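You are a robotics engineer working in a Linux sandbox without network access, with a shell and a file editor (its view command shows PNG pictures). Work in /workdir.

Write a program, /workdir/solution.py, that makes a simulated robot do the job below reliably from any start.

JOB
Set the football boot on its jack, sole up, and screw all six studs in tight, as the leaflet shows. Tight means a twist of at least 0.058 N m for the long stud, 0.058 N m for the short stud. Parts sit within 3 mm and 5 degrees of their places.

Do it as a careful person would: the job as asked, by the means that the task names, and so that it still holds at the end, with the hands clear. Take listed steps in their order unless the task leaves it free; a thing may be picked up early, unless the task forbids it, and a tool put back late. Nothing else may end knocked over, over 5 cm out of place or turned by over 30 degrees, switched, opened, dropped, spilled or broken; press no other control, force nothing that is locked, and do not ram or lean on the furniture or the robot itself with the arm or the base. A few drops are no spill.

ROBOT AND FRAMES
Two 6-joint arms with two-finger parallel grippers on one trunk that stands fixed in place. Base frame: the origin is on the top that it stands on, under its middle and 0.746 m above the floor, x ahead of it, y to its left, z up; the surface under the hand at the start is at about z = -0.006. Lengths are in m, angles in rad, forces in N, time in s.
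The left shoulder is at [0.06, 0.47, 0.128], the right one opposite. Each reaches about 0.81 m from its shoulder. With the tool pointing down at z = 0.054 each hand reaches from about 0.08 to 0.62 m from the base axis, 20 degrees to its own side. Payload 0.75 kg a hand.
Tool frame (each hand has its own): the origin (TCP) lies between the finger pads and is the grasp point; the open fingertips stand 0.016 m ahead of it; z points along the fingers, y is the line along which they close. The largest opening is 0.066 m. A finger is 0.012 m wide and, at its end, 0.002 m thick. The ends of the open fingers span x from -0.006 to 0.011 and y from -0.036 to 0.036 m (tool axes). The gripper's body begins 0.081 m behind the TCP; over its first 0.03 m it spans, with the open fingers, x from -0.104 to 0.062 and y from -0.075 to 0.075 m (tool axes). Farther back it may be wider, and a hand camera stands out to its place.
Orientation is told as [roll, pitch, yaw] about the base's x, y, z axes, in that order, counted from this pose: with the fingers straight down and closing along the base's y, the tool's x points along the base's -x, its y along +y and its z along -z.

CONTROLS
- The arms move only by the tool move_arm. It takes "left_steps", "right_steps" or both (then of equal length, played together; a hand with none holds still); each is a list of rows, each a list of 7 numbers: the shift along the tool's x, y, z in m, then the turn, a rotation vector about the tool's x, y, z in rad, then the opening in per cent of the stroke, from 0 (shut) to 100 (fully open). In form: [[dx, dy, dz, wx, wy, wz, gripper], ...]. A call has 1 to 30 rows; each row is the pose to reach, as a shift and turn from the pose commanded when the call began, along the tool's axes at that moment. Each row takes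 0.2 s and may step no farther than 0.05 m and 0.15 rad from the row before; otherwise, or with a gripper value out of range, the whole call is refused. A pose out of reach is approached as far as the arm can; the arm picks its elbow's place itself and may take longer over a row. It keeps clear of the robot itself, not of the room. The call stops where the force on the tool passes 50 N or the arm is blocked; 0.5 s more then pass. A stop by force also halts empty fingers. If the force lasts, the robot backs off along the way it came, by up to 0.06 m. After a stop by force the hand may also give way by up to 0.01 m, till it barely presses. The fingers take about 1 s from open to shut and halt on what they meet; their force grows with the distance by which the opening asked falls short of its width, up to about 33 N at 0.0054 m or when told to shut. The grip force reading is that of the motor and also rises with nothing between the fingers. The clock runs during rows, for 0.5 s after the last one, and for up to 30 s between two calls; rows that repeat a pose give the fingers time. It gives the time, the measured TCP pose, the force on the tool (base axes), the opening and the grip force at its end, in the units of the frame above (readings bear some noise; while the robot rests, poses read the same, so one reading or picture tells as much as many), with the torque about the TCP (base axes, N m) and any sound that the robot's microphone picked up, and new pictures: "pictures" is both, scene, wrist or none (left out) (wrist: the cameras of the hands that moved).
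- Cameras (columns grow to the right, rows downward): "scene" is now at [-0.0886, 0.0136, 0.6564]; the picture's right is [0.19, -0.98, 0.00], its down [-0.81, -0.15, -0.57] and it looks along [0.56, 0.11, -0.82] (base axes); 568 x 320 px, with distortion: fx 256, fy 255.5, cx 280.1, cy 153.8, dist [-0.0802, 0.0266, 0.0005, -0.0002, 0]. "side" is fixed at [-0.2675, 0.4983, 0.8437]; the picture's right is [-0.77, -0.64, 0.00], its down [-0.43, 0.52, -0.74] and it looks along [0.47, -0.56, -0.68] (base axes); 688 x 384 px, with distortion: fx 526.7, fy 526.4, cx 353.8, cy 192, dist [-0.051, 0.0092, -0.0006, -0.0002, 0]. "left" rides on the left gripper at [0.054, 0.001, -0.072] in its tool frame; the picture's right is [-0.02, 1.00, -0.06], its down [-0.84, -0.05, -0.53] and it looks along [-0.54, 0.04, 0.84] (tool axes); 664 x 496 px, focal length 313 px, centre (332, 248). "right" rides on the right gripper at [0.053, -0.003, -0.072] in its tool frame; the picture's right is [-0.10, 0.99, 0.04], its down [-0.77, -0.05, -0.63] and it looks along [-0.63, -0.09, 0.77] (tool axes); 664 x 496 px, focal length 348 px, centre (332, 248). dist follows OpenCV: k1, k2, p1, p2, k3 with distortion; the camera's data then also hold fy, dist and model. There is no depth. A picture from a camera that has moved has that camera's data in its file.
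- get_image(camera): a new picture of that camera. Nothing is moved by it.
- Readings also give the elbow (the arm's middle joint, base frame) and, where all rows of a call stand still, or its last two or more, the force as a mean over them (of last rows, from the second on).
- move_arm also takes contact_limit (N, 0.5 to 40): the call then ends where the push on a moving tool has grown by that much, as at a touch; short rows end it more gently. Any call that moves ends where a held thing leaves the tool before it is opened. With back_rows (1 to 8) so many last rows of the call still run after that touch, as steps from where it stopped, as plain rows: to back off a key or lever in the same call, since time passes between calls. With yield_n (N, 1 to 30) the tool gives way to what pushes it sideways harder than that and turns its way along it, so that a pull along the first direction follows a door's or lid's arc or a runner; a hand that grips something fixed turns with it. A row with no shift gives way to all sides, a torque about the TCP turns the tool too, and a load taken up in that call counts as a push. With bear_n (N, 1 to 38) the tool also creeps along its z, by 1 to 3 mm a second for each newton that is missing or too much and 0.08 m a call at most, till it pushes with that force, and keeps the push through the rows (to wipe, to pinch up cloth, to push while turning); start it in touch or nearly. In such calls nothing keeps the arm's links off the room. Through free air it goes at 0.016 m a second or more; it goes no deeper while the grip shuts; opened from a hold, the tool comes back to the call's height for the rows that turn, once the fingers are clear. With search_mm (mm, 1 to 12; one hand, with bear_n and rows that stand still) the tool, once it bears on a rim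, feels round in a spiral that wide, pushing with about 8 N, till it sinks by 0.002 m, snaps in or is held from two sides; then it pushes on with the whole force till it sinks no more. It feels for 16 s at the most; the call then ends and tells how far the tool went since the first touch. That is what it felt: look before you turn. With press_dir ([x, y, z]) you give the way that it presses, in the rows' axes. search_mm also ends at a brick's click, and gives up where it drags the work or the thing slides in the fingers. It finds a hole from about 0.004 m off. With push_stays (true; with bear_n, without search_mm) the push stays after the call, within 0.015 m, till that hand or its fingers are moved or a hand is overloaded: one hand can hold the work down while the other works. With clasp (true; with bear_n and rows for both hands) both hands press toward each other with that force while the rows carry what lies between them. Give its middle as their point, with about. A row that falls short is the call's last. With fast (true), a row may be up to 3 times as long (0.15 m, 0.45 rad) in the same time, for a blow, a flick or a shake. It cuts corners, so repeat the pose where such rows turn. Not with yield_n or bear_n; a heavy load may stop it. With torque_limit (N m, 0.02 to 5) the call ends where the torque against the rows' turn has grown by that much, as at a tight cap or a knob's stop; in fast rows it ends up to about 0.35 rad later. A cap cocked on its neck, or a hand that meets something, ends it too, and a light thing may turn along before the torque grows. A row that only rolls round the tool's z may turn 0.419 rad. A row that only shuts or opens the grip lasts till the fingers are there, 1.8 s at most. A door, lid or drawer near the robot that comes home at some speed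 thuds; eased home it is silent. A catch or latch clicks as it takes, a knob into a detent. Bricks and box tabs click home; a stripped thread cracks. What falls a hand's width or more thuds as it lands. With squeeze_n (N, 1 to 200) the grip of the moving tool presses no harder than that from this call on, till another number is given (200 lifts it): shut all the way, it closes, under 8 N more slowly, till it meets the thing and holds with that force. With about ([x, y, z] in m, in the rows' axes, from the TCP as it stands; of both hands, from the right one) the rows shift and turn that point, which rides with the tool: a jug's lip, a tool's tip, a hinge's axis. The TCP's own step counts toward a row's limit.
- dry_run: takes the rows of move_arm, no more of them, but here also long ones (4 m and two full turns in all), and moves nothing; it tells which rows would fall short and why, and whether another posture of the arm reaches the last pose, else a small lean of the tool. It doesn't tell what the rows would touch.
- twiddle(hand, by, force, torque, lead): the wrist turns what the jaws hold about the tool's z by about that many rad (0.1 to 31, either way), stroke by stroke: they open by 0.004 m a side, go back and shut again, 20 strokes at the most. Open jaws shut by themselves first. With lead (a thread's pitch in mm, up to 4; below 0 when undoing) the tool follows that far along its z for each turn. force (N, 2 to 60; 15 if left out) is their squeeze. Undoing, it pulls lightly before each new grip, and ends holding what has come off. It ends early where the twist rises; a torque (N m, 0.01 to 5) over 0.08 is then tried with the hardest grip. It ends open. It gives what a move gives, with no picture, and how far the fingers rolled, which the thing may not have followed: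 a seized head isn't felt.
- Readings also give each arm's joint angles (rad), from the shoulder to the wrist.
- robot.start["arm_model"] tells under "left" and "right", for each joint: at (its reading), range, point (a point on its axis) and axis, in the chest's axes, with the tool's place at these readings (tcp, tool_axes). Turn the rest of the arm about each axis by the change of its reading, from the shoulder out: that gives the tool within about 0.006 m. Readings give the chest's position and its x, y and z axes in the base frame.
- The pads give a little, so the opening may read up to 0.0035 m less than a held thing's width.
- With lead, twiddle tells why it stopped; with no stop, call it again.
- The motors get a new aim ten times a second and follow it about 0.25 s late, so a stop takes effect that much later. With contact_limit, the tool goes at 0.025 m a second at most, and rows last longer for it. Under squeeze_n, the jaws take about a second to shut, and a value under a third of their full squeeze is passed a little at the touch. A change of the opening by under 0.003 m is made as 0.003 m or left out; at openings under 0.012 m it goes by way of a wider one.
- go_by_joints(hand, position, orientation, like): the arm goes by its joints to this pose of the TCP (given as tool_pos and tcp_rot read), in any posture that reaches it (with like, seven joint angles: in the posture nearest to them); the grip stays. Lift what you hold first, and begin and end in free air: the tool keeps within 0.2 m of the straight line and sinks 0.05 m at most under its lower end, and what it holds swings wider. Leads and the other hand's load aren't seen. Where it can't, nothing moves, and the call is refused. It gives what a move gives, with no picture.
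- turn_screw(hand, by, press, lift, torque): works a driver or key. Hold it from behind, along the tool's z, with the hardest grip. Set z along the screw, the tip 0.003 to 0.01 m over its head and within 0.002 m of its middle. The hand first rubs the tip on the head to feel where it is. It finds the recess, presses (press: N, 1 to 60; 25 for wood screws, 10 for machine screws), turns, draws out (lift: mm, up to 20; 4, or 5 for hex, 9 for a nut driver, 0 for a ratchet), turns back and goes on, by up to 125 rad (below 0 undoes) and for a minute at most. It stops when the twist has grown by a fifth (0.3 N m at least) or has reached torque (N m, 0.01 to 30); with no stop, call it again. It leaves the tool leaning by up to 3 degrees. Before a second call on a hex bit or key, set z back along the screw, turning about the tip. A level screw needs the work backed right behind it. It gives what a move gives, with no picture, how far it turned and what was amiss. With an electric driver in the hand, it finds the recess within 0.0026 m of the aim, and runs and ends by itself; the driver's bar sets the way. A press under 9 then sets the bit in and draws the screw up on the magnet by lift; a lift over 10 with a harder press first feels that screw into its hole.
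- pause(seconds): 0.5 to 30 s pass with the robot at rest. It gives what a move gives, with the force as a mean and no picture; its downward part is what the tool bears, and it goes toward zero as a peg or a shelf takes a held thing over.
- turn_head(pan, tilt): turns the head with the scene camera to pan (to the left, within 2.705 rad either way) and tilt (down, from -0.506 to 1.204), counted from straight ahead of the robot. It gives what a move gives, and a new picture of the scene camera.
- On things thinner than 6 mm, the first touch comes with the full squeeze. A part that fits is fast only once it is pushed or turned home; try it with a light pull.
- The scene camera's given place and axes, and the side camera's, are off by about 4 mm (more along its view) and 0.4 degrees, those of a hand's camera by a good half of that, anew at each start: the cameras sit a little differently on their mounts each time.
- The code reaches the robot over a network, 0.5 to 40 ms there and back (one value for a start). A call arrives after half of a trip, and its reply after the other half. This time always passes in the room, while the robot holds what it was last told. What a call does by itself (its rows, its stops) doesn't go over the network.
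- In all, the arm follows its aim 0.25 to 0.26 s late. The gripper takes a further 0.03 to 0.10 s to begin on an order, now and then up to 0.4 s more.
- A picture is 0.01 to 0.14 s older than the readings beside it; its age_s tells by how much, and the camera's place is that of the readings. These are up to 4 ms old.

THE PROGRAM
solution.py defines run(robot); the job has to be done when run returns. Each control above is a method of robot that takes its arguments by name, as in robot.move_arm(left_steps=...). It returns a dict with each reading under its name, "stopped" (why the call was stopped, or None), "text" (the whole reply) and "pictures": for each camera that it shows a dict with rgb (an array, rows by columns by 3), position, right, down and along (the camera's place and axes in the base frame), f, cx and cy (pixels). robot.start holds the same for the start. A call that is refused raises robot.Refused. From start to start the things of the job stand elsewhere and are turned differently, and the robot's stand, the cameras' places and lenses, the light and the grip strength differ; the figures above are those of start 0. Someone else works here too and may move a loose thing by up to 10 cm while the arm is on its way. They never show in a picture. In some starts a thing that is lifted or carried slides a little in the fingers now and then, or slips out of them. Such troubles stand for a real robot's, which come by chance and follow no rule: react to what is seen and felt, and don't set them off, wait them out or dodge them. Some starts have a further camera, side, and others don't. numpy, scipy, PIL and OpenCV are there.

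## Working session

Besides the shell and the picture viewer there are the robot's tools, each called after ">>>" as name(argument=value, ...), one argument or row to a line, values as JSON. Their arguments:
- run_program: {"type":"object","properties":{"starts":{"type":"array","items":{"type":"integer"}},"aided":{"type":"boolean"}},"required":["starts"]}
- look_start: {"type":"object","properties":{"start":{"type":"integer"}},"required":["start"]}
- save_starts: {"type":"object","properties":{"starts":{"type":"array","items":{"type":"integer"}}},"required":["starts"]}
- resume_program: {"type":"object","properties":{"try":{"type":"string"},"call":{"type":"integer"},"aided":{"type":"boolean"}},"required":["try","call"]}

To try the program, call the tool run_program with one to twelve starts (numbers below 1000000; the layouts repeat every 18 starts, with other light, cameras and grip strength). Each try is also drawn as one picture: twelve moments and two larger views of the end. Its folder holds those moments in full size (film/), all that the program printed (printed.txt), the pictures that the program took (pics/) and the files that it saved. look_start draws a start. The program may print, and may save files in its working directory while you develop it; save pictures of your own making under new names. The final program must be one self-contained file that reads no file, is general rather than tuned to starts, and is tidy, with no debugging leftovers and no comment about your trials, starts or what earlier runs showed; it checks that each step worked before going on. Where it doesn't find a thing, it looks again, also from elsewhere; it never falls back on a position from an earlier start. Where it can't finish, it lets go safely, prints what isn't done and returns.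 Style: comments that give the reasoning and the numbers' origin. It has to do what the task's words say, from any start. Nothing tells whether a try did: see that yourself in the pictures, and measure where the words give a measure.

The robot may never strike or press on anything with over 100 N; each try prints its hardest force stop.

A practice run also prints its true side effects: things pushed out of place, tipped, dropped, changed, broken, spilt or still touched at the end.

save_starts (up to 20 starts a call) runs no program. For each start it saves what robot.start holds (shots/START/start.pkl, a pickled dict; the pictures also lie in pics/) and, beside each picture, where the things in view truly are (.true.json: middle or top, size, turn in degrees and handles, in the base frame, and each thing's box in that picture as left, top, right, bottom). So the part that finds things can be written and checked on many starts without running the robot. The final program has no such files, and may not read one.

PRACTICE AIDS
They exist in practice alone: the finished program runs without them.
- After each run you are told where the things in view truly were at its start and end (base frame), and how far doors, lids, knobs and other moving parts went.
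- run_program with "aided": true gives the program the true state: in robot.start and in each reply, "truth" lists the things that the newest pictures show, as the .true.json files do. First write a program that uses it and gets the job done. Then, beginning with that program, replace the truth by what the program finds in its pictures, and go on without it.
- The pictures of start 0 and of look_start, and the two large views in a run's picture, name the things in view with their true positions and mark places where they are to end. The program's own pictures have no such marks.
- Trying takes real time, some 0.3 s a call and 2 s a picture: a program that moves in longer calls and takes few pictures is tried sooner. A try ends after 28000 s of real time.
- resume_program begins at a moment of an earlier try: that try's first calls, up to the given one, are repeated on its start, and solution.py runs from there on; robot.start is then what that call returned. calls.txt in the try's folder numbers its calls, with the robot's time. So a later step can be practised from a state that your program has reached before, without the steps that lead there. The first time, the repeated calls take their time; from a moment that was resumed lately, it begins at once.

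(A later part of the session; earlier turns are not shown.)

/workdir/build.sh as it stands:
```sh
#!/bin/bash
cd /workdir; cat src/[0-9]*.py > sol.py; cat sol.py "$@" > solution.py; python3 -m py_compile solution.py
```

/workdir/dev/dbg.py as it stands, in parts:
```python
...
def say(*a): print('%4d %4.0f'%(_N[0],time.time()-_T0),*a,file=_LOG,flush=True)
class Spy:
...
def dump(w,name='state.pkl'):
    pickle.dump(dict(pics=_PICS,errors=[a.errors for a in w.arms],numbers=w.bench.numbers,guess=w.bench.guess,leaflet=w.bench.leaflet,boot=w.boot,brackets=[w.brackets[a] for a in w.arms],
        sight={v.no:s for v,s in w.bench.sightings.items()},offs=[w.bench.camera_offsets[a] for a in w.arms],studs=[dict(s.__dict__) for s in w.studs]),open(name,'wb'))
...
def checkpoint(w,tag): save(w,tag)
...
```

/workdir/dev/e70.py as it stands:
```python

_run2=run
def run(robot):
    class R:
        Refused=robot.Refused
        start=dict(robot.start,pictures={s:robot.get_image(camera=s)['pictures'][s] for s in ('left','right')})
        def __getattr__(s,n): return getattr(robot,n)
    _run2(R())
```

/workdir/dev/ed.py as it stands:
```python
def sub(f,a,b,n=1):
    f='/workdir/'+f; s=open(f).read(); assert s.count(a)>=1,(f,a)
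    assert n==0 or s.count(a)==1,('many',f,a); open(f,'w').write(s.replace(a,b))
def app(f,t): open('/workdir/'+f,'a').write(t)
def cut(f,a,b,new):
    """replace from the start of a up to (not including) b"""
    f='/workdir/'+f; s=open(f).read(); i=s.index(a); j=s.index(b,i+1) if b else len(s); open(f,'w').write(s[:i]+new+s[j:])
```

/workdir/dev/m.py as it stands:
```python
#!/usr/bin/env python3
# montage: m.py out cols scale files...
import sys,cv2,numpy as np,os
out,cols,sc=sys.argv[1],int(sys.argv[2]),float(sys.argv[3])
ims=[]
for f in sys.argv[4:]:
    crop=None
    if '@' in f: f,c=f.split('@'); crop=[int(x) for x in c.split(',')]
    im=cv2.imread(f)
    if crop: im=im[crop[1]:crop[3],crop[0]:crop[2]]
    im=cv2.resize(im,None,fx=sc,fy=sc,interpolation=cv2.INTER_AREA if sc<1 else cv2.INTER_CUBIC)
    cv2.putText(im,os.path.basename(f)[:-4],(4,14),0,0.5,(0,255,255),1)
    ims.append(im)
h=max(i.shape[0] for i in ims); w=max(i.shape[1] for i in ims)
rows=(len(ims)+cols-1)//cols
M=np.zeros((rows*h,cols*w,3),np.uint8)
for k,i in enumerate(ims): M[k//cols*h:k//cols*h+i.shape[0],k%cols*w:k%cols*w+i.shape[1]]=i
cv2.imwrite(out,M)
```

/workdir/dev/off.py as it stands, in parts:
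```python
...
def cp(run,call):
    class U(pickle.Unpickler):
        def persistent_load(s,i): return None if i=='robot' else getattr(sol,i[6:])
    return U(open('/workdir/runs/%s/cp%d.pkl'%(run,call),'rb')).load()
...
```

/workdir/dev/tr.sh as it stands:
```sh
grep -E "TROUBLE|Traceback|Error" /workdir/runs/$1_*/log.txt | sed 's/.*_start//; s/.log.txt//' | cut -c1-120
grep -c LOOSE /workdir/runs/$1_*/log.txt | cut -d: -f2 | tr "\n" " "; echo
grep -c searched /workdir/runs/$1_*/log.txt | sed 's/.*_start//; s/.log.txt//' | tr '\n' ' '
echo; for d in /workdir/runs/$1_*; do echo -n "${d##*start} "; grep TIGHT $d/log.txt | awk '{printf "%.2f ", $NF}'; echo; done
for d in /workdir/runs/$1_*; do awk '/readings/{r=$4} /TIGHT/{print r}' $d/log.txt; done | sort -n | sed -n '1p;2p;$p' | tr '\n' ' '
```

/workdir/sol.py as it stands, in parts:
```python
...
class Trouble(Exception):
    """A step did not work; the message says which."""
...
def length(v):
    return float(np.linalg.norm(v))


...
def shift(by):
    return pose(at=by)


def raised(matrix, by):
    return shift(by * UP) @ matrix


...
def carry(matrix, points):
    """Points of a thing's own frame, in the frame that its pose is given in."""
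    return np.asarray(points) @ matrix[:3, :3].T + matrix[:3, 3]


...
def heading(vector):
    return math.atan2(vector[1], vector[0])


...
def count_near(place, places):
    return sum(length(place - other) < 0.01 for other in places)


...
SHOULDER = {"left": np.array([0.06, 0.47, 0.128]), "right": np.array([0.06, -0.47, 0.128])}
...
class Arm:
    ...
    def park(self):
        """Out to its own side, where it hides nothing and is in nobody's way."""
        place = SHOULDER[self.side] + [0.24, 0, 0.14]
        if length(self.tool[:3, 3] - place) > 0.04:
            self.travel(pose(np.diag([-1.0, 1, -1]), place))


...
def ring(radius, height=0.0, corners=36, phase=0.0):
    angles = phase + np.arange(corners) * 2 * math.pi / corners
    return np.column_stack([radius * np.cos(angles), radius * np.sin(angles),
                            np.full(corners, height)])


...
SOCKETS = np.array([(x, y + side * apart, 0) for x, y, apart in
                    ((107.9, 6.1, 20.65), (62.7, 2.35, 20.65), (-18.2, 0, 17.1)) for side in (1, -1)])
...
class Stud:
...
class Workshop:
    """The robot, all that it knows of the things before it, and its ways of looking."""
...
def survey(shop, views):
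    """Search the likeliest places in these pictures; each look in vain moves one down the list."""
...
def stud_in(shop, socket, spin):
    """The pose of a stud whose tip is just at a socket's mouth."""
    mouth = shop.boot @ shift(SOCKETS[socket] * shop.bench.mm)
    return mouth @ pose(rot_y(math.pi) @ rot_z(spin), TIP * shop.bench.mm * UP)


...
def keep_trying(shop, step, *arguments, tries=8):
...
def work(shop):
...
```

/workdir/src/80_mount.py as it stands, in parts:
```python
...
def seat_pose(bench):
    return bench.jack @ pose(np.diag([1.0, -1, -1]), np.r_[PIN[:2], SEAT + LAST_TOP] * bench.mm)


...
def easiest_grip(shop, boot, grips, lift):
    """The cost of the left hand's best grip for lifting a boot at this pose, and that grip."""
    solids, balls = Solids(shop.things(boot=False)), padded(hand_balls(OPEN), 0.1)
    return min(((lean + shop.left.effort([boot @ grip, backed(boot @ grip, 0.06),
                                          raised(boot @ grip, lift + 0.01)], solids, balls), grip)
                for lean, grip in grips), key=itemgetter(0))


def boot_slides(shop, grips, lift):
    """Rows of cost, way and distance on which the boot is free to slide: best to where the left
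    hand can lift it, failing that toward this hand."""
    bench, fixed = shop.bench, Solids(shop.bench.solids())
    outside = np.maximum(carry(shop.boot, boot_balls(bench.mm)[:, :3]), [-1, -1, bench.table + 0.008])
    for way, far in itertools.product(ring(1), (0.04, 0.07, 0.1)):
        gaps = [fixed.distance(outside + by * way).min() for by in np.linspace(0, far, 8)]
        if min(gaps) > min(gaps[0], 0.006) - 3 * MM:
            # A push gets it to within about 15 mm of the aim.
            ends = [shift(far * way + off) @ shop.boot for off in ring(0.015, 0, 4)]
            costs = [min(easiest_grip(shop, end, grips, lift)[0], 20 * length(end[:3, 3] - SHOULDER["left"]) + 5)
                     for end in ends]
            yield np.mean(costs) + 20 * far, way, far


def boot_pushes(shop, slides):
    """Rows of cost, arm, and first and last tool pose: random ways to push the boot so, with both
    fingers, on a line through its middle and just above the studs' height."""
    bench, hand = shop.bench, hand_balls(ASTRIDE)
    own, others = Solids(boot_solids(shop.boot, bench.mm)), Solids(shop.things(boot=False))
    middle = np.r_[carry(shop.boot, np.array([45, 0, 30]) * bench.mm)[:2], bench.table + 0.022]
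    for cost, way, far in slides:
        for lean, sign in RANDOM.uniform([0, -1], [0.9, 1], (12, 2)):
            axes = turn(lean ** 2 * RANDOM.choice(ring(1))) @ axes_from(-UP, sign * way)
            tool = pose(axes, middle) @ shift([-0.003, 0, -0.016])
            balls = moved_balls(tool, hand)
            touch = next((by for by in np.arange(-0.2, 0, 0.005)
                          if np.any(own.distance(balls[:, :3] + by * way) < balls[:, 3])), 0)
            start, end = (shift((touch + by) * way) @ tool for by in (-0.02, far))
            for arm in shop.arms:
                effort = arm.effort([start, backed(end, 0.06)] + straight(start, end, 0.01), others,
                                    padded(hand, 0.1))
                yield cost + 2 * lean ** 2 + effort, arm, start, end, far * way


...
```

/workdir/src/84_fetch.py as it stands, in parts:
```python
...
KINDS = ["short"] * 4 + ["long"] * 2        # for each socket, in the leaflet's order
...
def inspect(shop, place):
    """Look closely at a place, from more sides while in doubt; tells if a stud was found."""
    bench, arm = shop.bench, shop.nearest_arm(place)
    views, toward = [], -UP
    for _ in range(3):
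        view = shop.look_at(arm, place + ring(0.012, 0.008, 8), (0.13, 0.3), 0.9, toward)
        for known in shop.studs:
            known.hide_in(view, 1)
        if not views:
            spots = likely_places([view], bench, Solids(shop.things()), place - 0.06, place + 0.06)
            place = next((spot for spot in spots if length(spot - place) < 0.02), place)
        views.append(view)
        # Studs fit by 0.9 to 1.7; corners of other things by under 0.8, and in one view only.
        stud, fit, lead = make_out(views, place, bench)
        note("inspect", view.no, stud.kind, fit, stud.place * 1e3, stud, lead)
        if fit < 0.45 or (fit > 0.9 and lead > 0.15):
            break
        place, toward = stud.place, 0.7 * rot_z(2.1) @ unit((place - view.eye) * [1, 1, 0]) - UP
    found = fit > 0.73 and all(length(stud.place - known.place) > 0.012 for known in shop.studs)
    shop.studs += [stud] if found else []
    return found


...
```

```bash
cd /workdir && d=$(ls -d runs/09*_start315 | tail -1); echo $d; cut -c1-190 $d/log.txt | sed -n 7,45p; grep TROUBLE $d/log.txt | cut -c1-150
```

```text
runs/093_start315
  45  103 checkpoint 45 surveyed
  45  106 checkpoint 45 cleared
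  47  112 boot 0.940 0.012 [ 0.28  0.95 -0.14]
  47  116 push boot right [23.94 65.78  0.  ] [-0.44 -0.16 -0.88] [ 0.07 -0.1   0.04]
  52  128 TROUBLE the boot lies where the fingers cannot get round it
  55  134 boot 0.950 0.008 [ 0.12  0.99 -0.11]
  55  137 push boot right [-23.94  65.78   0.  ] [-0.1  -0.02 -0.99] [ 0.13 -0.03  0.04]
  59  149 TROUBLE the boot lies where the fingers cannot get round it
  62  157 boot 0.954 0.036 [ 0.06  0.96 -0.26]
  64  163 boot 0.959 0.003 [-0.14  0.96 -0.23]
  64  168 push boot left [-53.62  45.     0.  ] [-0.   -0.02 -1.  ] [0.15 0.03 0.04]
  68  179 TROUBLE the boot lies where the fingers cannot get round it
  71  184 boot 0.957 0.045 [ 0.01  0.98 -0.18]
  73  189 boot 0.950 0.003 [ 0.18  0.96 -0.2 ]
  75  197 boot close 0.956 [-3.56 -3.   -8.34] [ 0.02  0.98 -0.19]
  78  203 grasped w53.0 g32 F[-1.5 -3.4  0.1] T[ 0.08  0.09 -0.01]  sag[  0. -16.  -8. -13.  -5.   9.]
  83  221 passing [64.92 72.63  0.9 ] [ 0.08 -0.02 -1.47] 0.593
  86  232 nearer 0.552 [330.1  164.45 192.18]
  93  246 held 0.436 [ 0.41 -0.18  0.25] [-0.01 -0.01  0.  ]
  96  261 held 0.461 [-0.25 -0.27  0.31] [ 0. -0.  0.]
  98  267 held 0.460 [-0.24  0.34 -0.06] [ 0.  0. -0.]
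 104  283 held 0.462 [-0.19 -0.24  0.36] [0.   0.01 0.  ]
 104  283 searched [-0.81  0.17 -2.53] slope 0.127 w54.8 g33 F[ -9.8 -20.4   7.1] T[-0.09  0.36  0.2 ]  sag[0. 0. 0. 0. 0. 0.]
 106  296 held 0.470 [-0.55 -0.08 -0.06] [-0.    0.03 -0.  ]
 106  296 searched [  0.3    0.09 -17.05] slope 0.001 w54.7 g33 F[-5.7 -8.7  6.1] T[-0.13  0.13 -0.04]  sag[0. 0. 0. 0. 0. 0.]
 110  302 seated 35 0.714 [0.54 0.19 0.29] [ 0.01  0.   -0.  ]
 110  302 checkpoint 110 next stud
 110  304 plan right 2 slant 55.000
 113  309 pick 36 right short 1.661 [-0.18  0.04  0.16] [  2.26  -4.41 -25.39] 1.794 est y-60 t89 | truth None
 116  312 gripped [-0.45  0.4  -0.24] 0.015
 119  320 in hand 37 0.441 0.448 [-0.33  0.06  0.37] est y80 t1 | truth None
 119  320   so 0.441 0.444 [-0.32  0.06 -0.  ] [ 0.  0. -0.]
 119  320 socket 37 0.735 [0.06 0.1  0.08]
 125  328 down [-1.03 -0.07  0.2 ] [0.9  0.49 0.66] w15.2 g33 F[-2.6  0.7  8.4] T[-0.11  0.17 -0.1 ]  sag[-2.  5.  7.  3. -6. -4.]
 127  331 in hand 38 0.459 0.463 [ 0.1   0.03 -0.09] est y68 t0 | truth None
 127  331   so 0.459 0.458 [ 0.08  0.03 -0.  ] [-0.   -0.    0.03]
 127  331 socket 38 0.676 [ 1.14  0.74 -0.03]
 127  332 caught? [-0.15 -0.24  1.02] [ 0.31  0.15 -1.  ] [ 0.36 -0.12 -0.92] w15.2 g33 F[ -2.4 -10.8   4.4] T[0.03 0.02 0.14]  sag[-2.  5.  7.  3. -6. -4.]
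 128  335    push 4.000 1.092 [ 1.15  0.28 -0.31] w15.2 g33 F[-0.6 14.1 -0.8] T[-0.19  0.06  0.01]  sag[-2.  5.  7.  3. -6. -4.]
  52  128 TROUBLE the boot lies where the fingers cannot get round it
  59  149 TROUBLE the boot lies where the fingers cannot get round it
  68  179 TROUBLE the boot lies where the fingers cannot get round it
 506  826 TROUBLE a short stud no longer lies as it was seen
```

```bash
cd /workdir; P=runs/093_start315; rm -f dev/v.png; python3 dev/m.py dev/v.png 4 0.5 $P/v021.png $P/v022.png $P/v024.png $P/v026.png; grep -n "turn_head" runs/091_start317/calls.txt | head -4; awk '$1>=520 && $1<=553' runs/091_start317/calls.txt | tr '\n' ';'; sed -n '/^class Stud/,/def solid/p' src/60_studs.py
```

```text
3:3 7.3 s turn_head
59:59 173.1 s turn_head
557:557 992.1 s turn_head
599:599 1086.2 s turn_head
520 942.5 s move_arm;521 943.2 s move_arm;522 944.0 s move_arm;523 944.9 s move_arm;524 947.6 s move_arm;525 948.5 s move_arm;526 949.2 s move_arm;527 950.1 s move_arm;528 950.9 s move_arm;529 951.6 s move_arm;530 952.5 s move_arm;531 953.2 s move_arm;532 954.0 s move_arm;533 954.7 s move_arm;534 955.4 s move_arm;535 956.1 s move_arm;536 956.9 s move_arm;537 957.6 s move_arm;538 958.3 s move_arm;539 959.0 s move_arm;540 959.7 s move_arm;541 960.6 s move_arm;542 962.4 s move_arm;543 964.1 s move_arm;544 965.0 s move_arm;545 965.0 s get_image;546 967.3 s move_arm;547 967.3 s get_image;548 973.0 s move_arm;549 973.9 s move_arm;550 980.1 s move_arm;551 981.0 s move_arm;552 981.0 s get_image;553 983.3 s move_arm;class Stud:
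    def __init__(self, kind, frame, mm):
        self.kind, self.frame, self.mm = kind, frame, mm
        self.socket = None      # the index of the socket whose thread has caught it
        self.turns = 0.0        # made since then
        self.tight = False

    @property
    def place(self):
        return self.frame[:3, 3]

    def solid(self):
```

View /workdir/dev/v.png

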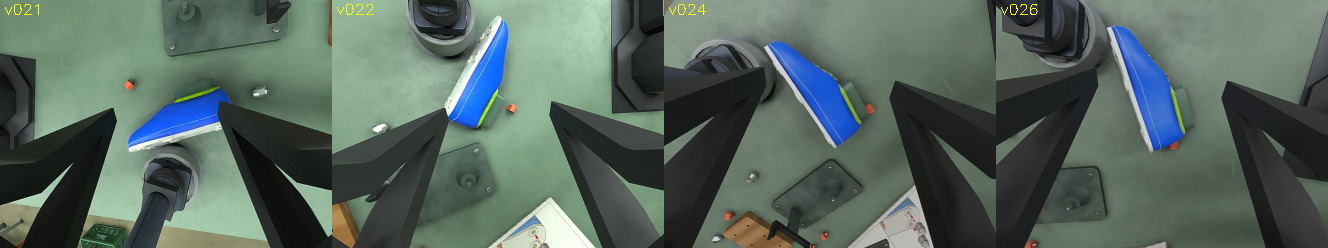

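```bash
cd /workdir && python3 - <<'E'
import sys; sys.path.insert(0,'/workdir/dev')
from ed import *
cut('src/80_mount.py','''            # A push gets it to within''','''def boot_pushes(''','''            ends = [shift(far * way + off) @ shop.boot for off in ring(0.015, 0, 4)]    # it may veer
            later = np.mean([min(easiest_grip(shop, end, grips, lift)[0],
                                 5 + 20 * length(end[:3, 3] - SHOULDER["left"])) for end in ends])
            # Pushed aslant to its faces, it turns rather than slides.
            aslant = abs(math.sin(2 * (heading(way) - heading(shop.boot[:3, 0]))))
            yield later + 20 * far + 3 * aslant, way, far


''')
E
cat > dev/e71.py <<'E'

def run(robot):
    class R:
        Refused=robot.Refused
        start=dict(robot.start,pictures={s:robot.get_image(camera=s)['pictures'][s] for s in ('left','right')})
        def __getattr__(s,n): return getattr(robot,n)
    shop=Workshop(Spy(R())); G=globals(); keep=G['find_boot']
    try:
        G['find_boot']=lambda v,b:(seat_pose(b),1)
        views=keep_trying(shop, Workshop.get_bearings, tries=3); G['find_boot']=keep
        shop.boot=seat_pose(shop.bench); shop.seated=True
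        for p in ((.223,-.076),(.234,-.034),(.273,-.041)):
            k=min(range(4),key=lambda k:length(stud_in(shop,k,0)[:2,3]-p))
            s=Stud('short',raised(stud_in(shop,k,0),-.006),shop.bench.mm); s.socket=k; s.tight=True; s.turns=5; shop.studs.append(s)
        survey(shop,views); checkpoint(shop,'surveyed')
        work(shop); print('done')
        for arm in shop.arms: arm.park()
    except Exception: say(traceback.format_exc()); print(traceback.format_exc()[-300:])
    dump(shop)
E
./build.sh dev/dbg.py dev/e71.py
```

```text
(no output)
```

>>> resume_program(
  try="091_start317",
  call=557,
)

```text
start 317: the program ran to its end; ended at 1396 s after 239 calls; force stops 0; side effects: the hand isn't clear of stud; picture: runs/094_start317/film.png
truly, at the start (base frame, m): football boot middle [0.359, 0.169, 0.03], turned 176.0 degrees; long stud middle [0.336, -0.126, -0.001], turned 157.0 degrees; long stud middle [0.253, -0.013, 0.008], turned 175.0 degrees; short stud middle [0.357, -0.234, -0.001], turned 121.0 degrees; short stud middle [0.155, 0.024, -0.001], turned 52.0 degrees; short stud middle [0.247, -0.091, 0.008], turned -151.0 degrees; short stud middle [0.106, -0.209, -0.001], turned -177.0 degrees; leaflet middle [0.522, -0.101, 0.124], turned -100.0 degrees
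truly, at the end (base frame, m): football boot middle [0.254, -0.022, 0.06], turned -99.0 degrees; long stud middle [0.318, -0.311, -0.001], turned 151.0 degrees; long stud middle [0.119, -0.085, -0.001], turned -120.0 degrees; short stud middle [0.223, -0.076, 0.102], turned 109.0 degrees; short stud middle [0.234, -0.034, 0.103], turned -62.0 degrees; short stud middle [0.605, 0.531, -0.001], turned 0.0 degrees; short stud middle [0.273, -0.041, 0.103], turned 43.0 degrees; leaflet middle [0.522, -0.101, 0.124], turned -100.0 degrees
886, in run
    work(shop); print('done')
    ~~~~^^^^^^
  File "solution.py", line 2769, in work
    keep_trying(shop, fit_stud, kind)
    ~~~~~~~~~~~^^^^^^^^^^^^^^^^^^^^^^
  File "solution.py", line 2759, in keep_trying
    raise Trouble(reason)
<run_path>.Trouble: no short stud lies within reach
```

```bash
cd /workdir && d=$(ls -d runs/09*_start317 | tail -1); echo $d; grep -v "inspect.* 0\.[0-4][0-9]* \[" $d/log.txt | cut -c1-150 | sed -n 1,26p; grep -c inspect $d/log.txt; grep TROUBLE $d/log.txt | cut -c1-150
```

```text
runs/094_start317
  39  886 inspect 15 long 1.176 [ 320.33 -312.18   -3.05] est y150 t89 | truth None 0.421
  41  891 inspect 16 long 1.046 [123.63 -84.32  -3.05] est y-117 t89 | truth None 0.315
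  50  910 checkpoint 50 surveyed
  50  910 checkpoint 50 next stud
  75  948 inspect 30 short 0.502 [ 291.56 -255.34   13.74] est y57 t142 | truth None 0.029
  80  961 inspect 32 long 0.582 [464.23 114.74  -1.14] est y71 t118 | truth None 0.019
  82  965 inspect 33 long 0.593 [464.22 114.72  -1.14] est y72 t118 | truth None 0.093
  84  971 inspect 34 long 0.572 [464.24 114.72  -1.14] est y72 t118 | truth None 0.024
  90  982 socket 35 0.739 [-0.99 -0.38 -1.03]
  90  982 socket 36 0.677 [-1.9  -0.76 -0.51]
  90  982 looked in socket 1 False
 113 1018 inspect 46 long 0.935 [267.58 -82.25 106.18] est y-47 t180 | truth None 0.327
 117 1024 socket 47 0.729 [0.66 0.56 0.06]
 117 1024 socket 48 0.695 [-0.75  0.43  0.05]
 117 1024 looked in socket 1 False
 121 1027 socket 49 0.695 [-0.56 -0.31  0.  ]
 121 1028 socket 50 0.709 [ 0.32 -0.41 -0.38]
 121 1028 standing 49 0.200 0.200 [0.18 0.01 3.19] gap -2.077 0.123 est y92 t0 | truth None
 121 1028 looked in socket 1 False
 125 1031 socket 51 0.743 [ 0.8  -0.07 -0.05]
 125 1031 socket 52 0.700 [-0.09  0.41  0.28]
 125 1031 looked in socket 1 False
 125 1031 TROUBLE no short stud lies within reach
 129 1034 socket 53 0.693 [-0.93  0.24 -0.01]
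 129 1034 socket 54 0.714 [ 0.37 -0.22 -0.05]
 129 1034 standing 53 0.201 0.176 [ 0.12 -0.21  3.27] gap -1.998 0.154 est y70 t0 | truth None
12
 125 1031 TROUBLE no short stud lies within reach
 141 1044 TROUBLE no short stud lies within reach
 157 1057 TROUBLE no short stud lies within reach
 173 1070 TROUBLE no short stud lies within reach
 189 1083 TROUBLE no short stud lies within reach
 205 1096 TROUBLE no short stud lies within reach
 221 1109 TROUBLE no short stud lies within reach
 237 1123 TROUBLE no short stud lies within reach
```

```bash
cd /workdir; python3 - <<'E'
import sys; sys.path.insert(0,'/workdir/dev')
from ed import *
sub('src/84_fetch.py','''    found = fit > 0.73 and all(length(stud.place - known.place) > 0.012 for known in shop.studs)
''','''    # The ring round a socket looks like the flange of a silver stud that stands on its head.
    taken = [known.place for known in shop.studs] + list(carry(seat_pose(bench), SOCKETS * bench.mm))
    found = (fit > 0.73 and all(length(stud.place - other) > 0.012 for other in taken)
             and sum(known.kind == stud.kind for known in shop.studs) < KINDS.count(stud.kind))
''')
E
./build.sh dev/dbg.py dev/e71.py; python3 - <<'E'
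import sys; sys.path.insert(0,'/workdir/dev')
from off import *
w=cp('094_start317',50); print((carry(seat_pose(w.bench),SOCKETS*w.bench.mm)[1]*1e3-[267.58,-82.25,106.18]))
E
grep -H "inspect" runs/0[5-9]*/log.txt | awk '$7>0.73' | sed 's/\[ */[/' | awk '{z=$10; gsub(/\]/,"",z); if (z+0>60) print}' | cut -c1-140 | head
```

```text
[  1.21  -0.77 -10.06]
runs/052_start155/log.txt: 669 1072 inspect 115 long 0.963 [287.   -80.75 101.49] est y158 t89 | truth None 0.101
runs/052_start155/log.txt: 702 1132 inspect 130 long 0.844 [240.31 -112.64  101.49] est y79 t89 | truth None 0.018
runs/052_start155/log.txt: 708 1149 inspect 133 long 0.827 [241.28 -103.14  101.49] est y79 t89 | truth None 0.006
runs/059_start156/log.txt: 593 1019 inspect 81 short 1.010 [270.78 -24.24 107.14] est y-79 t89 | truth None 0.303
runs/060_start218/log.txt: 543  793 inspect 68 long 0.891 [232.33 -76.47 108.89] est y-84 t89 | truth None 0.075
runs/070_start249/log.txt: 851 1174 inspect 91 long 1.024 [243.06 107.37 111.57] est y-30 t89 | truth None 0.374
runs/079_start283/log.txt: 794   73 inspect 15 short 0.734 [226.67 -85.54 108.93] est y1 t89 | truth None 0.032
runs/094_start317/log.txt: 113 1018 inspect 46 long 0.935 [267.58 -82.25 106.18] est y-47 t180 | truth None 0.327
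```

```bash
cd /workdir && python3 - <<'E'
import sys; sys.path.insert(0,'/workdir/dev')
from ed import *
cut('src/84_fetch.py','''    # The ring round a socket looks''','''    shop.studs += [stud] if found''','''    # The ring round a socket looks like the flange of a silver stud that stands on its head.
    rings = carry(raised(seat_pose(bench), 0.013), SOCKETS * bench.mm)
    found = (fit > 0.73 and not count_near(stud.place, rings)
             and all(length(stud.place - known.place) > 0.012 for known in shop.studs)
             and sum(known.kind == stud.kind for known in shop.studs) < KINDS.count(stud.kind))
''')
E
./build.sh dev/dbg.py dev/e71.py; sed -n '/^def look_in_socket/,/^def fetch_stud/p' src/86_screw.py
```

```text
def look_in_socket(shop, socket):
    """Suppose that a stud stands in this socket; the look strikes it off again if none does."""
    stud = Stud(KINDS[socket], stud_in(shop, socket, 0), shop.bench.mm)
    stud.socket = socket
    shop.studs.append(stud)
    with contextlib.suppress(Trouble):
        see_standing_stud(shop, stud, from_both_sides(shop, stud, turning_arm(shop, stud)))
    note("looked in socket", socket, stud in shop.studs)


def fetch_stud(shop, kind):
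```

>>> resume_program(
  try="091_start317",
  call=557,
)

```text
start 317: the program ran to its end; ended at 2602 s after 791 calls; force stops 0; side effects: none; picture: runs/095_start317/film.png
truly, at the start (base frame, m): football boot middle [0.359, 0.169, 0.03], turned 176.0 degrees; long stud middle [0.336, -0.126, -0.001], turned 157.0 degrees; long stud middle [0.253, -0.013, 0.008], turned 175.0 degrees; short stud middle [0.357, -0.234, -0.001], turned 121.0 degrees; short stud middle [0.155, 0.024, -0.001], turned 52.0 degrees; short stud middle [0.247, -0.091, 0.008], turned -151.0 degrees; short stud middle [0.106, -0.209, -0.001], turned -177.0 degrees; leaflet middle [0.522, -0.101, 0.124], turned -100.0 degrees
truly, at the end (base frame, m): football boot middle [0.254, -0.022, 0.06], turned -99.0 degrees; long stud middle [0.252, 0.041, 0.105], turned -28.0 degrees; long stud middle [0.284, 0.036, 0.105], turned 40.0 degrees; short stud middle [0.224, -0.076, 0.102], turned 109.0 degrees; short stud middle [0.234, -0.034, 0.102], turned -62.0 degrees; short stud middle [0.263, -0.082, 0.102], turned -148.0 degrees; short stud middle [0.273, -0.04, 0.102], turned 43.0 degrees
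done
```

```bash
cd /workdir && d=$(ls -d runs/09*_start317 | tail -1); echo $d; grep "inspect\|TROUBLE\|plan\|pick\|gripped" $d/log.txt | cut -c1-110 | head -70
```

```text
runs/095_start317
  35   67 inspect 15 long 1.272 [ 320.1  -311.7    -3.89] est y149 t89 | truth None 0.520
  37   72 inspect 16 long 1.022 [123.47 -82.66  -3.89] est y-118 t89 | truth None 0.392
  41   79 inspect 17 long 0.497 [163.52 365.09  -3.89] est y-179 t89 | truth None 0.000
  43   83 inspect 18 long 0.524 [163.51 369.75  -3.89] est y-179 t89 | truth None 0.033
  45   88 inspect 19 long 0.431 [156.68 364.65  -3.89] est y7 t89 | truth None 0.012
  48   94 inspect 20 long 0.449 [247.1  -56.94   5.51] est y176 t89 | truth None 0.029
  51  102 inspect 21 long 0.482 [ 250.01 -103.72    5.51] est y49 t89 | truth None 0.001
  54  111 inspect 22 long 0.342 [ 256.8  -106.74    5.51] est y125 t89 | truth None 0.025
  75  144 inspect 32 long 0.396 [ 194.65 -376.04   -3.89] est y-84 t89 | truth None 0.058
  77  149 inspect 33 long 0.556 [278.7    9.46   7.43] est y170 t118 | truth None 0.116
  79  155 inspect 34 long 0.378 [278.63   9.16   7.43] est y169 t118 | truth None 0.007
  81  159 inspect 35 short 0.467 [ 303.99 -186.27   12.87] est y67 t48 | truth None 0.003
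  83  163 inspect 36 short 0.473 [ 306.13 -196.91   11.16] est y173 t89 | truth None 0.032
  85  169 inspect 37 short 0.406 [ 295.13 -189.1    11.16] est y51 t89 | truth None 0.110
 112  207 inspect 49 short 0.453 [229.46 -77.21 102.32] est y77 t48 | truth None 0.044
 114  211 inspect 50 short 0.372 [229.91 -77.32 100.62] est y149 t89 | truth None 0.020
 116  216 inspect 51 long 0.520 [266.05 -34.89  10.4 ] est y-95 t180 | truth None 0.016
 120  224 inspect 52 long 0.260 [266.1  -35.27  10.4 ] est y-46 t179 | truth None 0.046
 123  231 inspect 53 long 0.746 [293.24 -53.01 100.62] est y179 t89 | truth None 0.213
 125  236 inspect 54 long 0.546 [293.25 -54.24 100.62] est y179 t89 | truth None 0.115
 127  242 inspect 55 long 0.503 [286.11 -58.56 102.32] est y158 t48 | truth None 0.065
 154  286 inspect 67 long 0.400 [254.7  -52.85   5.51] est y-101 t89 | truth None 0.081
 156  291 inspect 68 short 0.578 [ 293.39 -256.82   12.87] est y-91 t48 | truth None 0.025
 158  295 inspect 69 short 0.467 [ 294.41 -256.67   12.87] est y-68 t48 | truth None 0.004
 160  301 inspect 70 short 0.452 [ 293.85 -256.75   11.16] est y-97 t89 | truth None 0.045
 162  306 inspect 71 short 0.473 [ 182.89 -170.48   12.93] est y-107 t141 | truth None 0.006
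 164  309 inspect 72 short 0.555 [ 183.1  -170.33   12.87] est y-94 t48 | truth None 0.038
 166  315 inspect 73 short 0.426 [ 181.93 -168.61   11.16] est y161 t89 | truth None 0.036
 194  358 inspect 85 long 0.958 [284.85  36.48 105.51] est y-89 t180 | truth None 0.311
 196  361 inspect 86 long 0.757 [253.87  39.12 105.51] est y-61 t179 | truth None 0.002
 198  365 inspect 87 long 0.578 [254.69  35.29 102.32] est y53 t48 | truth None 0.009
 200  371 inspect 88 long 0.570 [244.79  44.5  105.51] est y-45 t180 | truth None 0.018
 202  376 inspect 89 long 0.616 [468.13 118.63  -3.89] est y-11 t89 | truth None 0.018
 204  379 inspect 90 long 0.646 [477.72 115.73  -3.89] est y-103 t89 | truth None 0.081
 206  383 inspect 91 long 0.602 [470.99 113.84  -2.18] est y127 t48 | truth None 0.027
 212  392 TROUBLE no short stud lies within reach
 235  429 inspect 103 long 0.429 [279.36  15.31   5.51] est y-148 t89 | truth None 0.011
 237  432 inspect 104 long 0.516 [249.95 -10.31   5.51] est y24 t89 | truth None 0.035
 240  440 inspect 105 long 0.360 [251.54 -14.68   5.51] est y120 t89 | truth None 0.006
 243  446 inspect 106 long 0.337 [278.99  18.95   5.51] est y57 t89 | truth None 0.001
 246  453 inspect 107 short 0.438 [ 171.7  -239.87   11.16] est y170 t89 | truth None 0.005
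 272  492 inspect 119 long 0.508 [265.63 -68.06   5.51] est y-135 t89 | truth None 0.052
 276  502 inspect 120 long 0.314 [251.73 -54.54   5.51] est y45 t89 | truth None 0.053
 278  507 inspect 121 short 0.654 [239.7  -35.05 101.77] est y-52 t180 | truth None 0.161
 280  510 inspect 122 short 0.537 [239.71 -35.02 101.77] est y-52 t179 | truth None 0.031
 282  515 inspect 123 short 0.504 [239.7  -35.15 101.77] est y-49 t180 | truth None 0.028
 284  520 inspect 124 long 0.477 [50.57 21.59 -1.97] est y-79 t118 | truth None 0.037
 286  525 inspect 125 long 0.366 [55.47  9.74 -1.97] est y-91 t118 | truth None 0.040
 288  529 inspect 126 long 0.848 [289.14  34.96 105.51] est y-48 t180 | truth None 0.151
 290  533 inspect 127 long 0.987 [303.93  29.17 100.62] est y170 t89 | truth None 0.128
 292  540 inspect 128 long 0.562 [297.83  35.25 102.32] est y-173 t48 | truth None 0.002
 318  582 inspect 140 long 0 [229.94 -77.06 102.32] est y168 t48 | truth None 0
 320  587 inspect 141 short 0.585 [ 292.39 -256.7    12.87] est y-11 t48 | truth None 0.027
 322  593 inspect 142 short 0.518 [ 292.31 -256.22   11.16] est y-5 t89 | truth None 0.007
 324  599 inspect 143 short 0.461 [ 292.27 -256.36   11.16] est y-100 t89 | truth None 0.002
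 326  606 inspect 144 long 0.616 [253.52 -75.99   5.51] est y-91 t89 | truth None 0.083
 329  613 inspect 145 long 0.525 [251.76 -75.99   5.51] est y-91 t89 | truth None 0.020
 332  622 inspect 146 long 0.498 [252.2  -76.04   5.51] est y-91 t89 | truth None 0.093
 334  628 inspect 147 long 0.656 [211.83 -61.88 100.62] est y-9 t89 | truth None 0.162
 336  633 inspect 148 long 0.425 [211.83 -61.87 100.62] est y-9 t89 | truth None 0.012
 342  643 inspect 151 long 0.669 [265.39 -83.77 105.51] est y-57 t179 | truth None 0.089
 344  647 inspect 152 long 0.506 [270.99 -85.82 100.62] est y38 t89 | truth None 0.005
 346  653 inspect 153 long 0.582 [272.84 -83.52 102.54] est y41 t118 | truth None 0.018
 369  692 inspect 163 long 0.632 [256.31  41.09 105.51] est y-45 t179 | truth None 0.023
 371  697 inspect 164 long 0.538 [260.2   53.54 102.32] est y35 t48 | truth None 0.004
 373  703 inspect 165 long 0.543 [254.9   47.72 102.54] est y80 t118 | truth None 0.008
 375  707 inspect 166 long 0.990 [232.51  -7.94 100.62] est y-19 t89 | truth None 0.076
 377  713 inspect 167 long 0.432 [224.03  -1.62 100.62] est y-8 t89 | truth None 0.057
 379  720 inspect 168 long 0.440 [313.82  50.25   5.51] est y87 t89 | truth None 0.004
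 381  725 inspect 169 short 0.512 [276.73 -42.16 102.38] est y-12 t141 | truth None 0.005
```

```bash
cd /workdir; grep "inspect\|TROUBLE\|plan\|pick\|gripped\|   !" runs/095_start317/log.txt | cut -c1-110 | sed -n '71,92p'; bash dev/tr.sh 095 | tail -4 | cut -c1-200; cp dev/e70.py dev/e72.py; cat >> dev/e72.py <<'E'
def work(shop):
    keep_trying(shop, clear_jack); keep_trying(shop, mount_boot, tries=12); raise Trouble('this probe ends here')
E
./build.sh dev/dbg.py dev/e72.py
```

```text
 383  729 inspect 170 short 0.441 [276.01 -41.15 100.62] est y-154 t89 | truth None 0.018
 388  737 TROUBLE no short stud lies within reach
 416  784 inspect 184 long 0.364 [260.99 -17.98   7.21] est y89 t48 | truth None 0.010
 418  789 inspect 185 short 0.718 [227.7  -76.93 102.32] est y141 t48 | truth None 0.099
 420  792 inspect 186 short 0.579 [227.34 -76.99 101.77] est y-63 t180 | truth None 0.030
 422  797 inspect 187 short 0.348 [228.92 -77.93 102.38] est y-29 t141 | truth None 0.018
 426  807 inspect 188 long 0.491 [575.4  537.72  -3.89] est y-97 t89 | truth None 0.105
 428  813 inspect 189 long 0.295 [567.58 547.33  -3.89] est y165 t89 | truth None 0.045
 431  820 inspect 190 long 0.457 [ 64.14 -17.2   -3.89] est y-10 t89 | truth None 0.055
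 433  826 inspect 191 long 0.366 [58.05 -8.67 -2.18] est y-79 t48 | truth None 0.006
 437  834 inspect 192 long 0.302 [227.38 578.56  -3.89] est y-102 t89 | truth None 0.015
 469  883 inspect 206 long 0.649 [263.46 -88.51 105.51] est y-59 t179 | truth None 0.061
 471  888 inspect 207 long 0.591 [274.84 -78.7  100.62] est y-8 t89 | truth None 0.023
 473  894 inspect 208 long 0.611 [286.15 -80.28 100.62] est y158 t89 | truth None 0.071
 476  903 inspect 209 short 1.598 [604.47 532.73  -2.18] est y-111 t48 | truth None 0.405
 476  903 plan left 1 slant 47.000
 480  911 pick 210 left short 1.554 [-0.64  0.55  0.1 ] [ -1.18   0.56 -23.31] 1.508 est y-111 t48 | truth Non
 485  914 gripped [ 0.53 -0.4  -0.13] 0.014
 564 1046 TROUBLE a short stud stops sooner than the others
 586 1066 plan right 4 slant 55.000
 589 1071 pick 221 right long 0.977 [ 0.25 -0.91  0.84] [ -1.47  -3.33 -28.88] 1.070 est y150 t89 | truth None
 593 1076 gripped [-0.56  0.55  0.12] 0.015
0 
0 
317 4.69 4.66 4.75 
0.282 0.323 0.359 
```

>>> resume_program(
  try="091_start315",
  call=156,
)

```text
start 315: the program ran to its end; ended at 752 s after 142 calls; force stops 0; side effects: none; picture: runs/096_start315/film.png
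truly, at the start (base frame, m): football boot middle [0.226, 0.215, 0.039], turned -118.0 degrees; long stud middle [0.277, -0.036, 0.016], turned 35.0 degrees; long stud middle [0.282, -0.301, 0.006], turned 55.0 degrees; short stud middle [0.344, -0.071, 0.016], turned 7.0 degrees; short stud middle [0.315, -0.12, 0.006], turned -107.0 degrees; short stud middle [0.247, 0.047, 0.016], turned 64.0 degrees; short stud middle [0.234, -0.223, 0.006], turned 134.0 degrees; leaflet middle [0.524, 0.059, 0.132], turned -60.0 degrees
truly, at the end (base frame, m): football boot middle [0.276, -0.022, 0.069], turned -75.0 degrees; long stud middle [0.17, -0.109, 0.006], turned 119.0 degrees; long stud middle [0.282, -0.301, 0.006], turned 55.0 degrees; short stud middle [0.394, -0.063, 0.006], turned -61.0 degrees; short stud middle [0.422, -0.112, 0.006], turned -61.0 degrees; short stud middle [0.148, 0.115, 0.006], turned 148.0 degrees; short stud middle [0.147, -0.203, 0.006], turned 129.0 degrees
Not done, because this probe ends here: the boot is on its jack, and 6 studs are not tight.
```

```bash
cd /workdir && d=$(ls -d runs/09*_start315 | tail -1); echo $d; cut -c1-150 $d/log.txt | grep -v "inspect\|held\|checkpoint"; grep -n "turn_head" runs/049_start128/calls.txt; cut -c1-150 runs/049_start128/log.txt | head -12
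```

```text
runs/096_start315
  89  195 boot 0.934 0.015 [ 0.26  0.95 -0.19]
  89  198 push boot right [-17.36  98.48   0.  ] [-0.2  -0.07 -0.98] [ 0.12 -0.11  0.04]
  94  212 TROUBLE the boot lies where the fingers cannot get round it
  97  219 boot 0.946 0.014 [ 0.08  0.98 -0.16]
 100  231 boot close 0.932 [ 0.24 -2.02 -3.57] [ 0.06  0.98 -0.18]
 109  239 grasped w54.9 g33 F[-1.1 -2.6 -0.6] T[0.18 0.01 0.06]  sag[ -2. -17.  -4. -34.  -7.  28.]
 113  256 passing [67.88 70.26 -7.41] [-0.01 -0.08 -1.48] 0.599
 116  268 nearer 0.540 [334.94  -6.37 191.56]
 135  322 searched [ -0.72   0.68 -16.28] slope 0.001 w54.8 g33 F[-5.2 -8.9  6.9] T[0.1  0.16 0.02]  sag[0. 0. 0. 0. 0. 0.]
 139  328 seated 46 0.716 [-0.15 -0.07 -0.14] [ 0.    0.   -0.01]
3:3 7.6 s turn_head
65:65 187.1 s turn_head
139:139 347.5 s turn_head
 122    3 restored left [ -166.04   712.79   419.29 -1651.92  -200.12 -2172.4 ]
 122    3 restored right [-1070.2   -151.89  -623.4    610.96   875.15  1646.23]
 137   12 seated 0 0.098 [ 1.29  7.72 -2.23] [ 0.    0.   -0.03]
 142   24 boot 0.961 0.011 [0.12 0.99 0.05]
 142   24 TROUBLE the boot lies where the fingers cannot get round it
 144   28 boot 0.955 0.005 [0.08 1.   0.06]
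 144   28 TROUBLE the boot lies where the fingers cannot get round it
 146   32 boot 0.956 0.003 [0.02 1.   0.05]
 146   32 TROUBLE the boot lies where the fingers cannot get round it
 148   38 boot 0.957 0.007 [-0.12  0.99  0.02]
 148   38 TROUBLE the boot lies where the fingers cannot get round it
 148   38 Traceback (most recent call last):
```

>>> resume_program(
  try="049_start128",
  call=139,
)

```text
refused: try: one of 091_start319, 091_start321, 091_start318, 091_start323, 091_start324, 091_start314, 091_start317, 092_start315, 093_start315, 094_start317, 095_start317, 096_start315
```

```bash
cd /workdir; d=$(ls -d runs/09*_start128 | tail -1); echo $d; cut -c1-150 $d/log.txt | grep -v "inspect\|held\|checkpoint"; diff -r dev/src_ctx16 src | grep '^[<>]' | cut -c1-130
```

```text
< def likely_places(views, bench, solids):
<     """Places that look knobbly in all views that show them, the likeliest first."""
<     places = grid(np.arange(0, 0.62, 0.003), np.arange(-0.5, 0.4, 0.003), [0.0, 1.0])
> def likely_places(views, bench, solids, low, high):
>     """Places between two corners that look knobbly in all views that show them, likeliest first."""
>     places = grid(np.arange(low[0], high[0], 0.003), np.arange(low[1], high[1], 0.003), [0.0, 1.0])
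> def easiest_grip(shop, boot, grips, lift):
>     """The cost of the left hand's best grip for lifting a boot at this pose, and that grip."""
>     solids, balls = Solids(shop.things(boot=False)), padded(hand_balls(OPEN), 0.1)
>     return min(((lean + shop.left.effort([boot @ grip, backed(boot @ grip, 0.06),
>                                           raised(boot @ grip, lift + 0.01)], solids, balls), grip)
>                 for lean, grip in grips), key=itemgetter(0))
> 
> 
> def boot_slides(shop, grips, lift):
>     """Rows of cost, way and distance on which the boot is free to slide: best to where the left
>     hand can lift it, failing that toward this hand."""
>     bench, fixed = shop.bench, Solids(shop.bench.solids())
>     outside = np.maximum(carry(shop.boot, boot_balls(bench.mm)[:, :3]), [-1, -1, bench.table + 0.008])
>     for way, far in itertools.product(ring(1), (0.04, 0.07, 0.1)):
>         gaps = [fixed.distance(outside + by * way).min() for by in np.linspace(0, far, 8)]
>         if min(gaps) > min(gaps[0], 0.006) - 3 * MM:
>             ends = [shift(far * way + off) @ shop.boot for off in ring(0.015, 0, 4)]    # it may veer
>             later = np.mean([min(easiest_grip(shop, end, grips, lift)[0],
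>                                  5 + 20 * length(end[:3, 3] - SHOULDER["left"])) for end in ends])
>             # Pushed aslant to its faces, it turns rather than slides.
>             aslant = abs(math.sin(2 * (heading(way) - heading(shop.boot[:3, 0]))))
>             yield later + 20 * far + 3 * aslant, way, far
> 
> 
> def boot_pushes(shop, slides):
>     """Rows of cost, arm, and first and last tool pose: random ways to push the boot so, with both
>     fingers, on a line through its middle and just above the studs' height."""
>     bench, hand = shop.bench, hand_balls(ASTRIDE)
>     own, others = Solids(boot_solids(shop.boot, bench.mm)), Solids(shop.things(boot=False))
>     middle = np.r_[carry(shop.boot, np.array([45, 0, 30]) * bench.mm)[:2], bench.table + 0.022]
>     for cost, way, far in slides:
>         for lean, sign in RANDOM.uniform([0, -1], [0.9, 1], (12, 2)):
>             axes = turn(lean ** 2 * RANDOM.choice(ring(1))) @ axes_from(-UP, sign * way)
>             tool = pose(axes, middle) @ shift([-0.003, 0, -0.016])
>             balls = moved_balls(tool, hand)
>             touch = next((by for by in np.arange(-0.2, 0, 0.005)
>                           if np.any(own.distance(balls[:, :3] + by * way) < balls[:, 3])), 0)
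>             start, end = (shift((touch + by) * way) @ tool for by in (-0.02, far))
>             for arm in shop.arms:
>                 effort = arm.effort([start, backed(end, 0.06)] + straight(start, end, 0.01), others,
>                                     padded(hand, 0.1))
>                 yield cost + 2 * lean ** 2 + effort, arm, start, end, far * way
> 
> 
> def push_boot(shop, grips, lift):
>     """Push a boot that has fallen beside something, or out of reach, into the open."""
>     choice = cheapest(boot_pushes(shop, boot_slides(shop, grips, lift)))
>     if choice:
>         arm, start, end, by = choice
>         note("push boot", arm.side, by * 1e3, start[:3, 2], start[:3, 3])
>         arm.other.park()
>         arm.travel(start, ASTRIDE)
>         arm.settle(start, within=3 * MM, along=3 * MM)
>         shop.boot = shift(by) @ shop.boot
>         try:        # it slides under a newton or two; the rest of the limit is the joints' friction
>             arm.line(end, 0.005, contact_limit=25)
>         finally:
>             arm.line(backed(shift(-0.01 * unit(by)) @ arm.tool, 0.06), 0.01)
> 
> 
<     arm, solids, balls = shop.left, Solids(shop.things(boot=False)), padded(hand_balls(OPEN), 0.1)
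<     choice = cheapest((lean + arm.effort([shop.boot @ grip, backed(shop.boot @ grip, 0.06),
<                                           raised(shop.boot @ grip, lift + 0.01)], solids, balls), grip)
<                       for lean, grip in grips)
<     if choice is None:
>     arm, (cost, grip) = shop.left, easiest_grip(shop, shop.boot, grips, lift)
>     if cost == math.inf:
>         push_boot(shop, grips, lift)
<     grip = choice[0]
<             place = next((spot for spot in likely_places([view], bench, Solids(shop.things()))
<                           if length(spot - place) < 0.02), place)
>             spots = likely_places([view], bench, Solids(shop.things()), place - 0.06, place + 0.06)
>             place = next((spot for spot in spots if length(spot - place) < 0.02), place)
<     found = fit > 0.73 and all(length(stud.place - known.place) > 0.012 for known in shop.studs)
>     # The ring round a socket looks like the flange of a silver stud that stands on its head.
>     rings = carry(raised(seat_pose(bench), 0.013), SOCKETS * bench.mm)
>     found = (fit > 0.73 and not count_near(stud.place, rings)
>              and all(length(stud.place - known.place) > 0.012 for known in shop.studs)
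>              and sum(known.kind == stud.kind for known in shop.studs) < KINDS.count(stud.kind))
> def search_area(shop):
>     """The corners of the table's middle; after two setbacks, of all that the hands can reach."""
>     return ((0, -0.5), (0.62, 0.4)) if shop.setbacks < 2 else ((-0.05, -0.62), (0.7, 0.62))
> 
> 
<     """Fresh pictures of the whole table: from the head, and from a hand over each part."""
>     """Fresh pictures of the search area: from the head, and from a hand over each part."""
<     views = [shop.overview()]
<     for y in (0.22, 0.03, -0.14, -0.32):
<         for x in (0.16, 0.36):
<             place = np.array([x, y, shop.bench.table + 0.02]) + RANDOM.uniform(-0.03, 0.03, 3) * [1, 1, 0]
>     views, (low, high) = [shop.overview()], np.array(search_area(shop))
>     parts = [(x, y) for y in (0.22, 0.03, -0.14, -0.32) for x in (0.16, 0.36)]
>     for part in [(0.48, 0.45), *parts, (0.48, -0.45)]:
>         if np.all(low + 0.1 < part) and np.all(part < high - 0.1):
>             place = np.r_[part + RANDOM.uniform(-0.03, 0.03, 2), shop.bench.table + 0.02]
<             toward = RANDOM.uniform(0, 0.7) * unit(shop.bench.jack[:3, 3] - place) - UP
>             toward = RANDOM.uniform(0, 0.7) * (part in parts) * unit(shop.bench.jack[:3, 3] - place) - UP
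<     places = likely_places(views, shop.bench, Solids(shop.furniture()))
>     places = likely_places(views, shop.bench, Solids(shop.furniture()), *search_area(shop))ls: cannot access 'runs/09*_start128': No such file or directory
cut: /log.txt: No such file or directory
```

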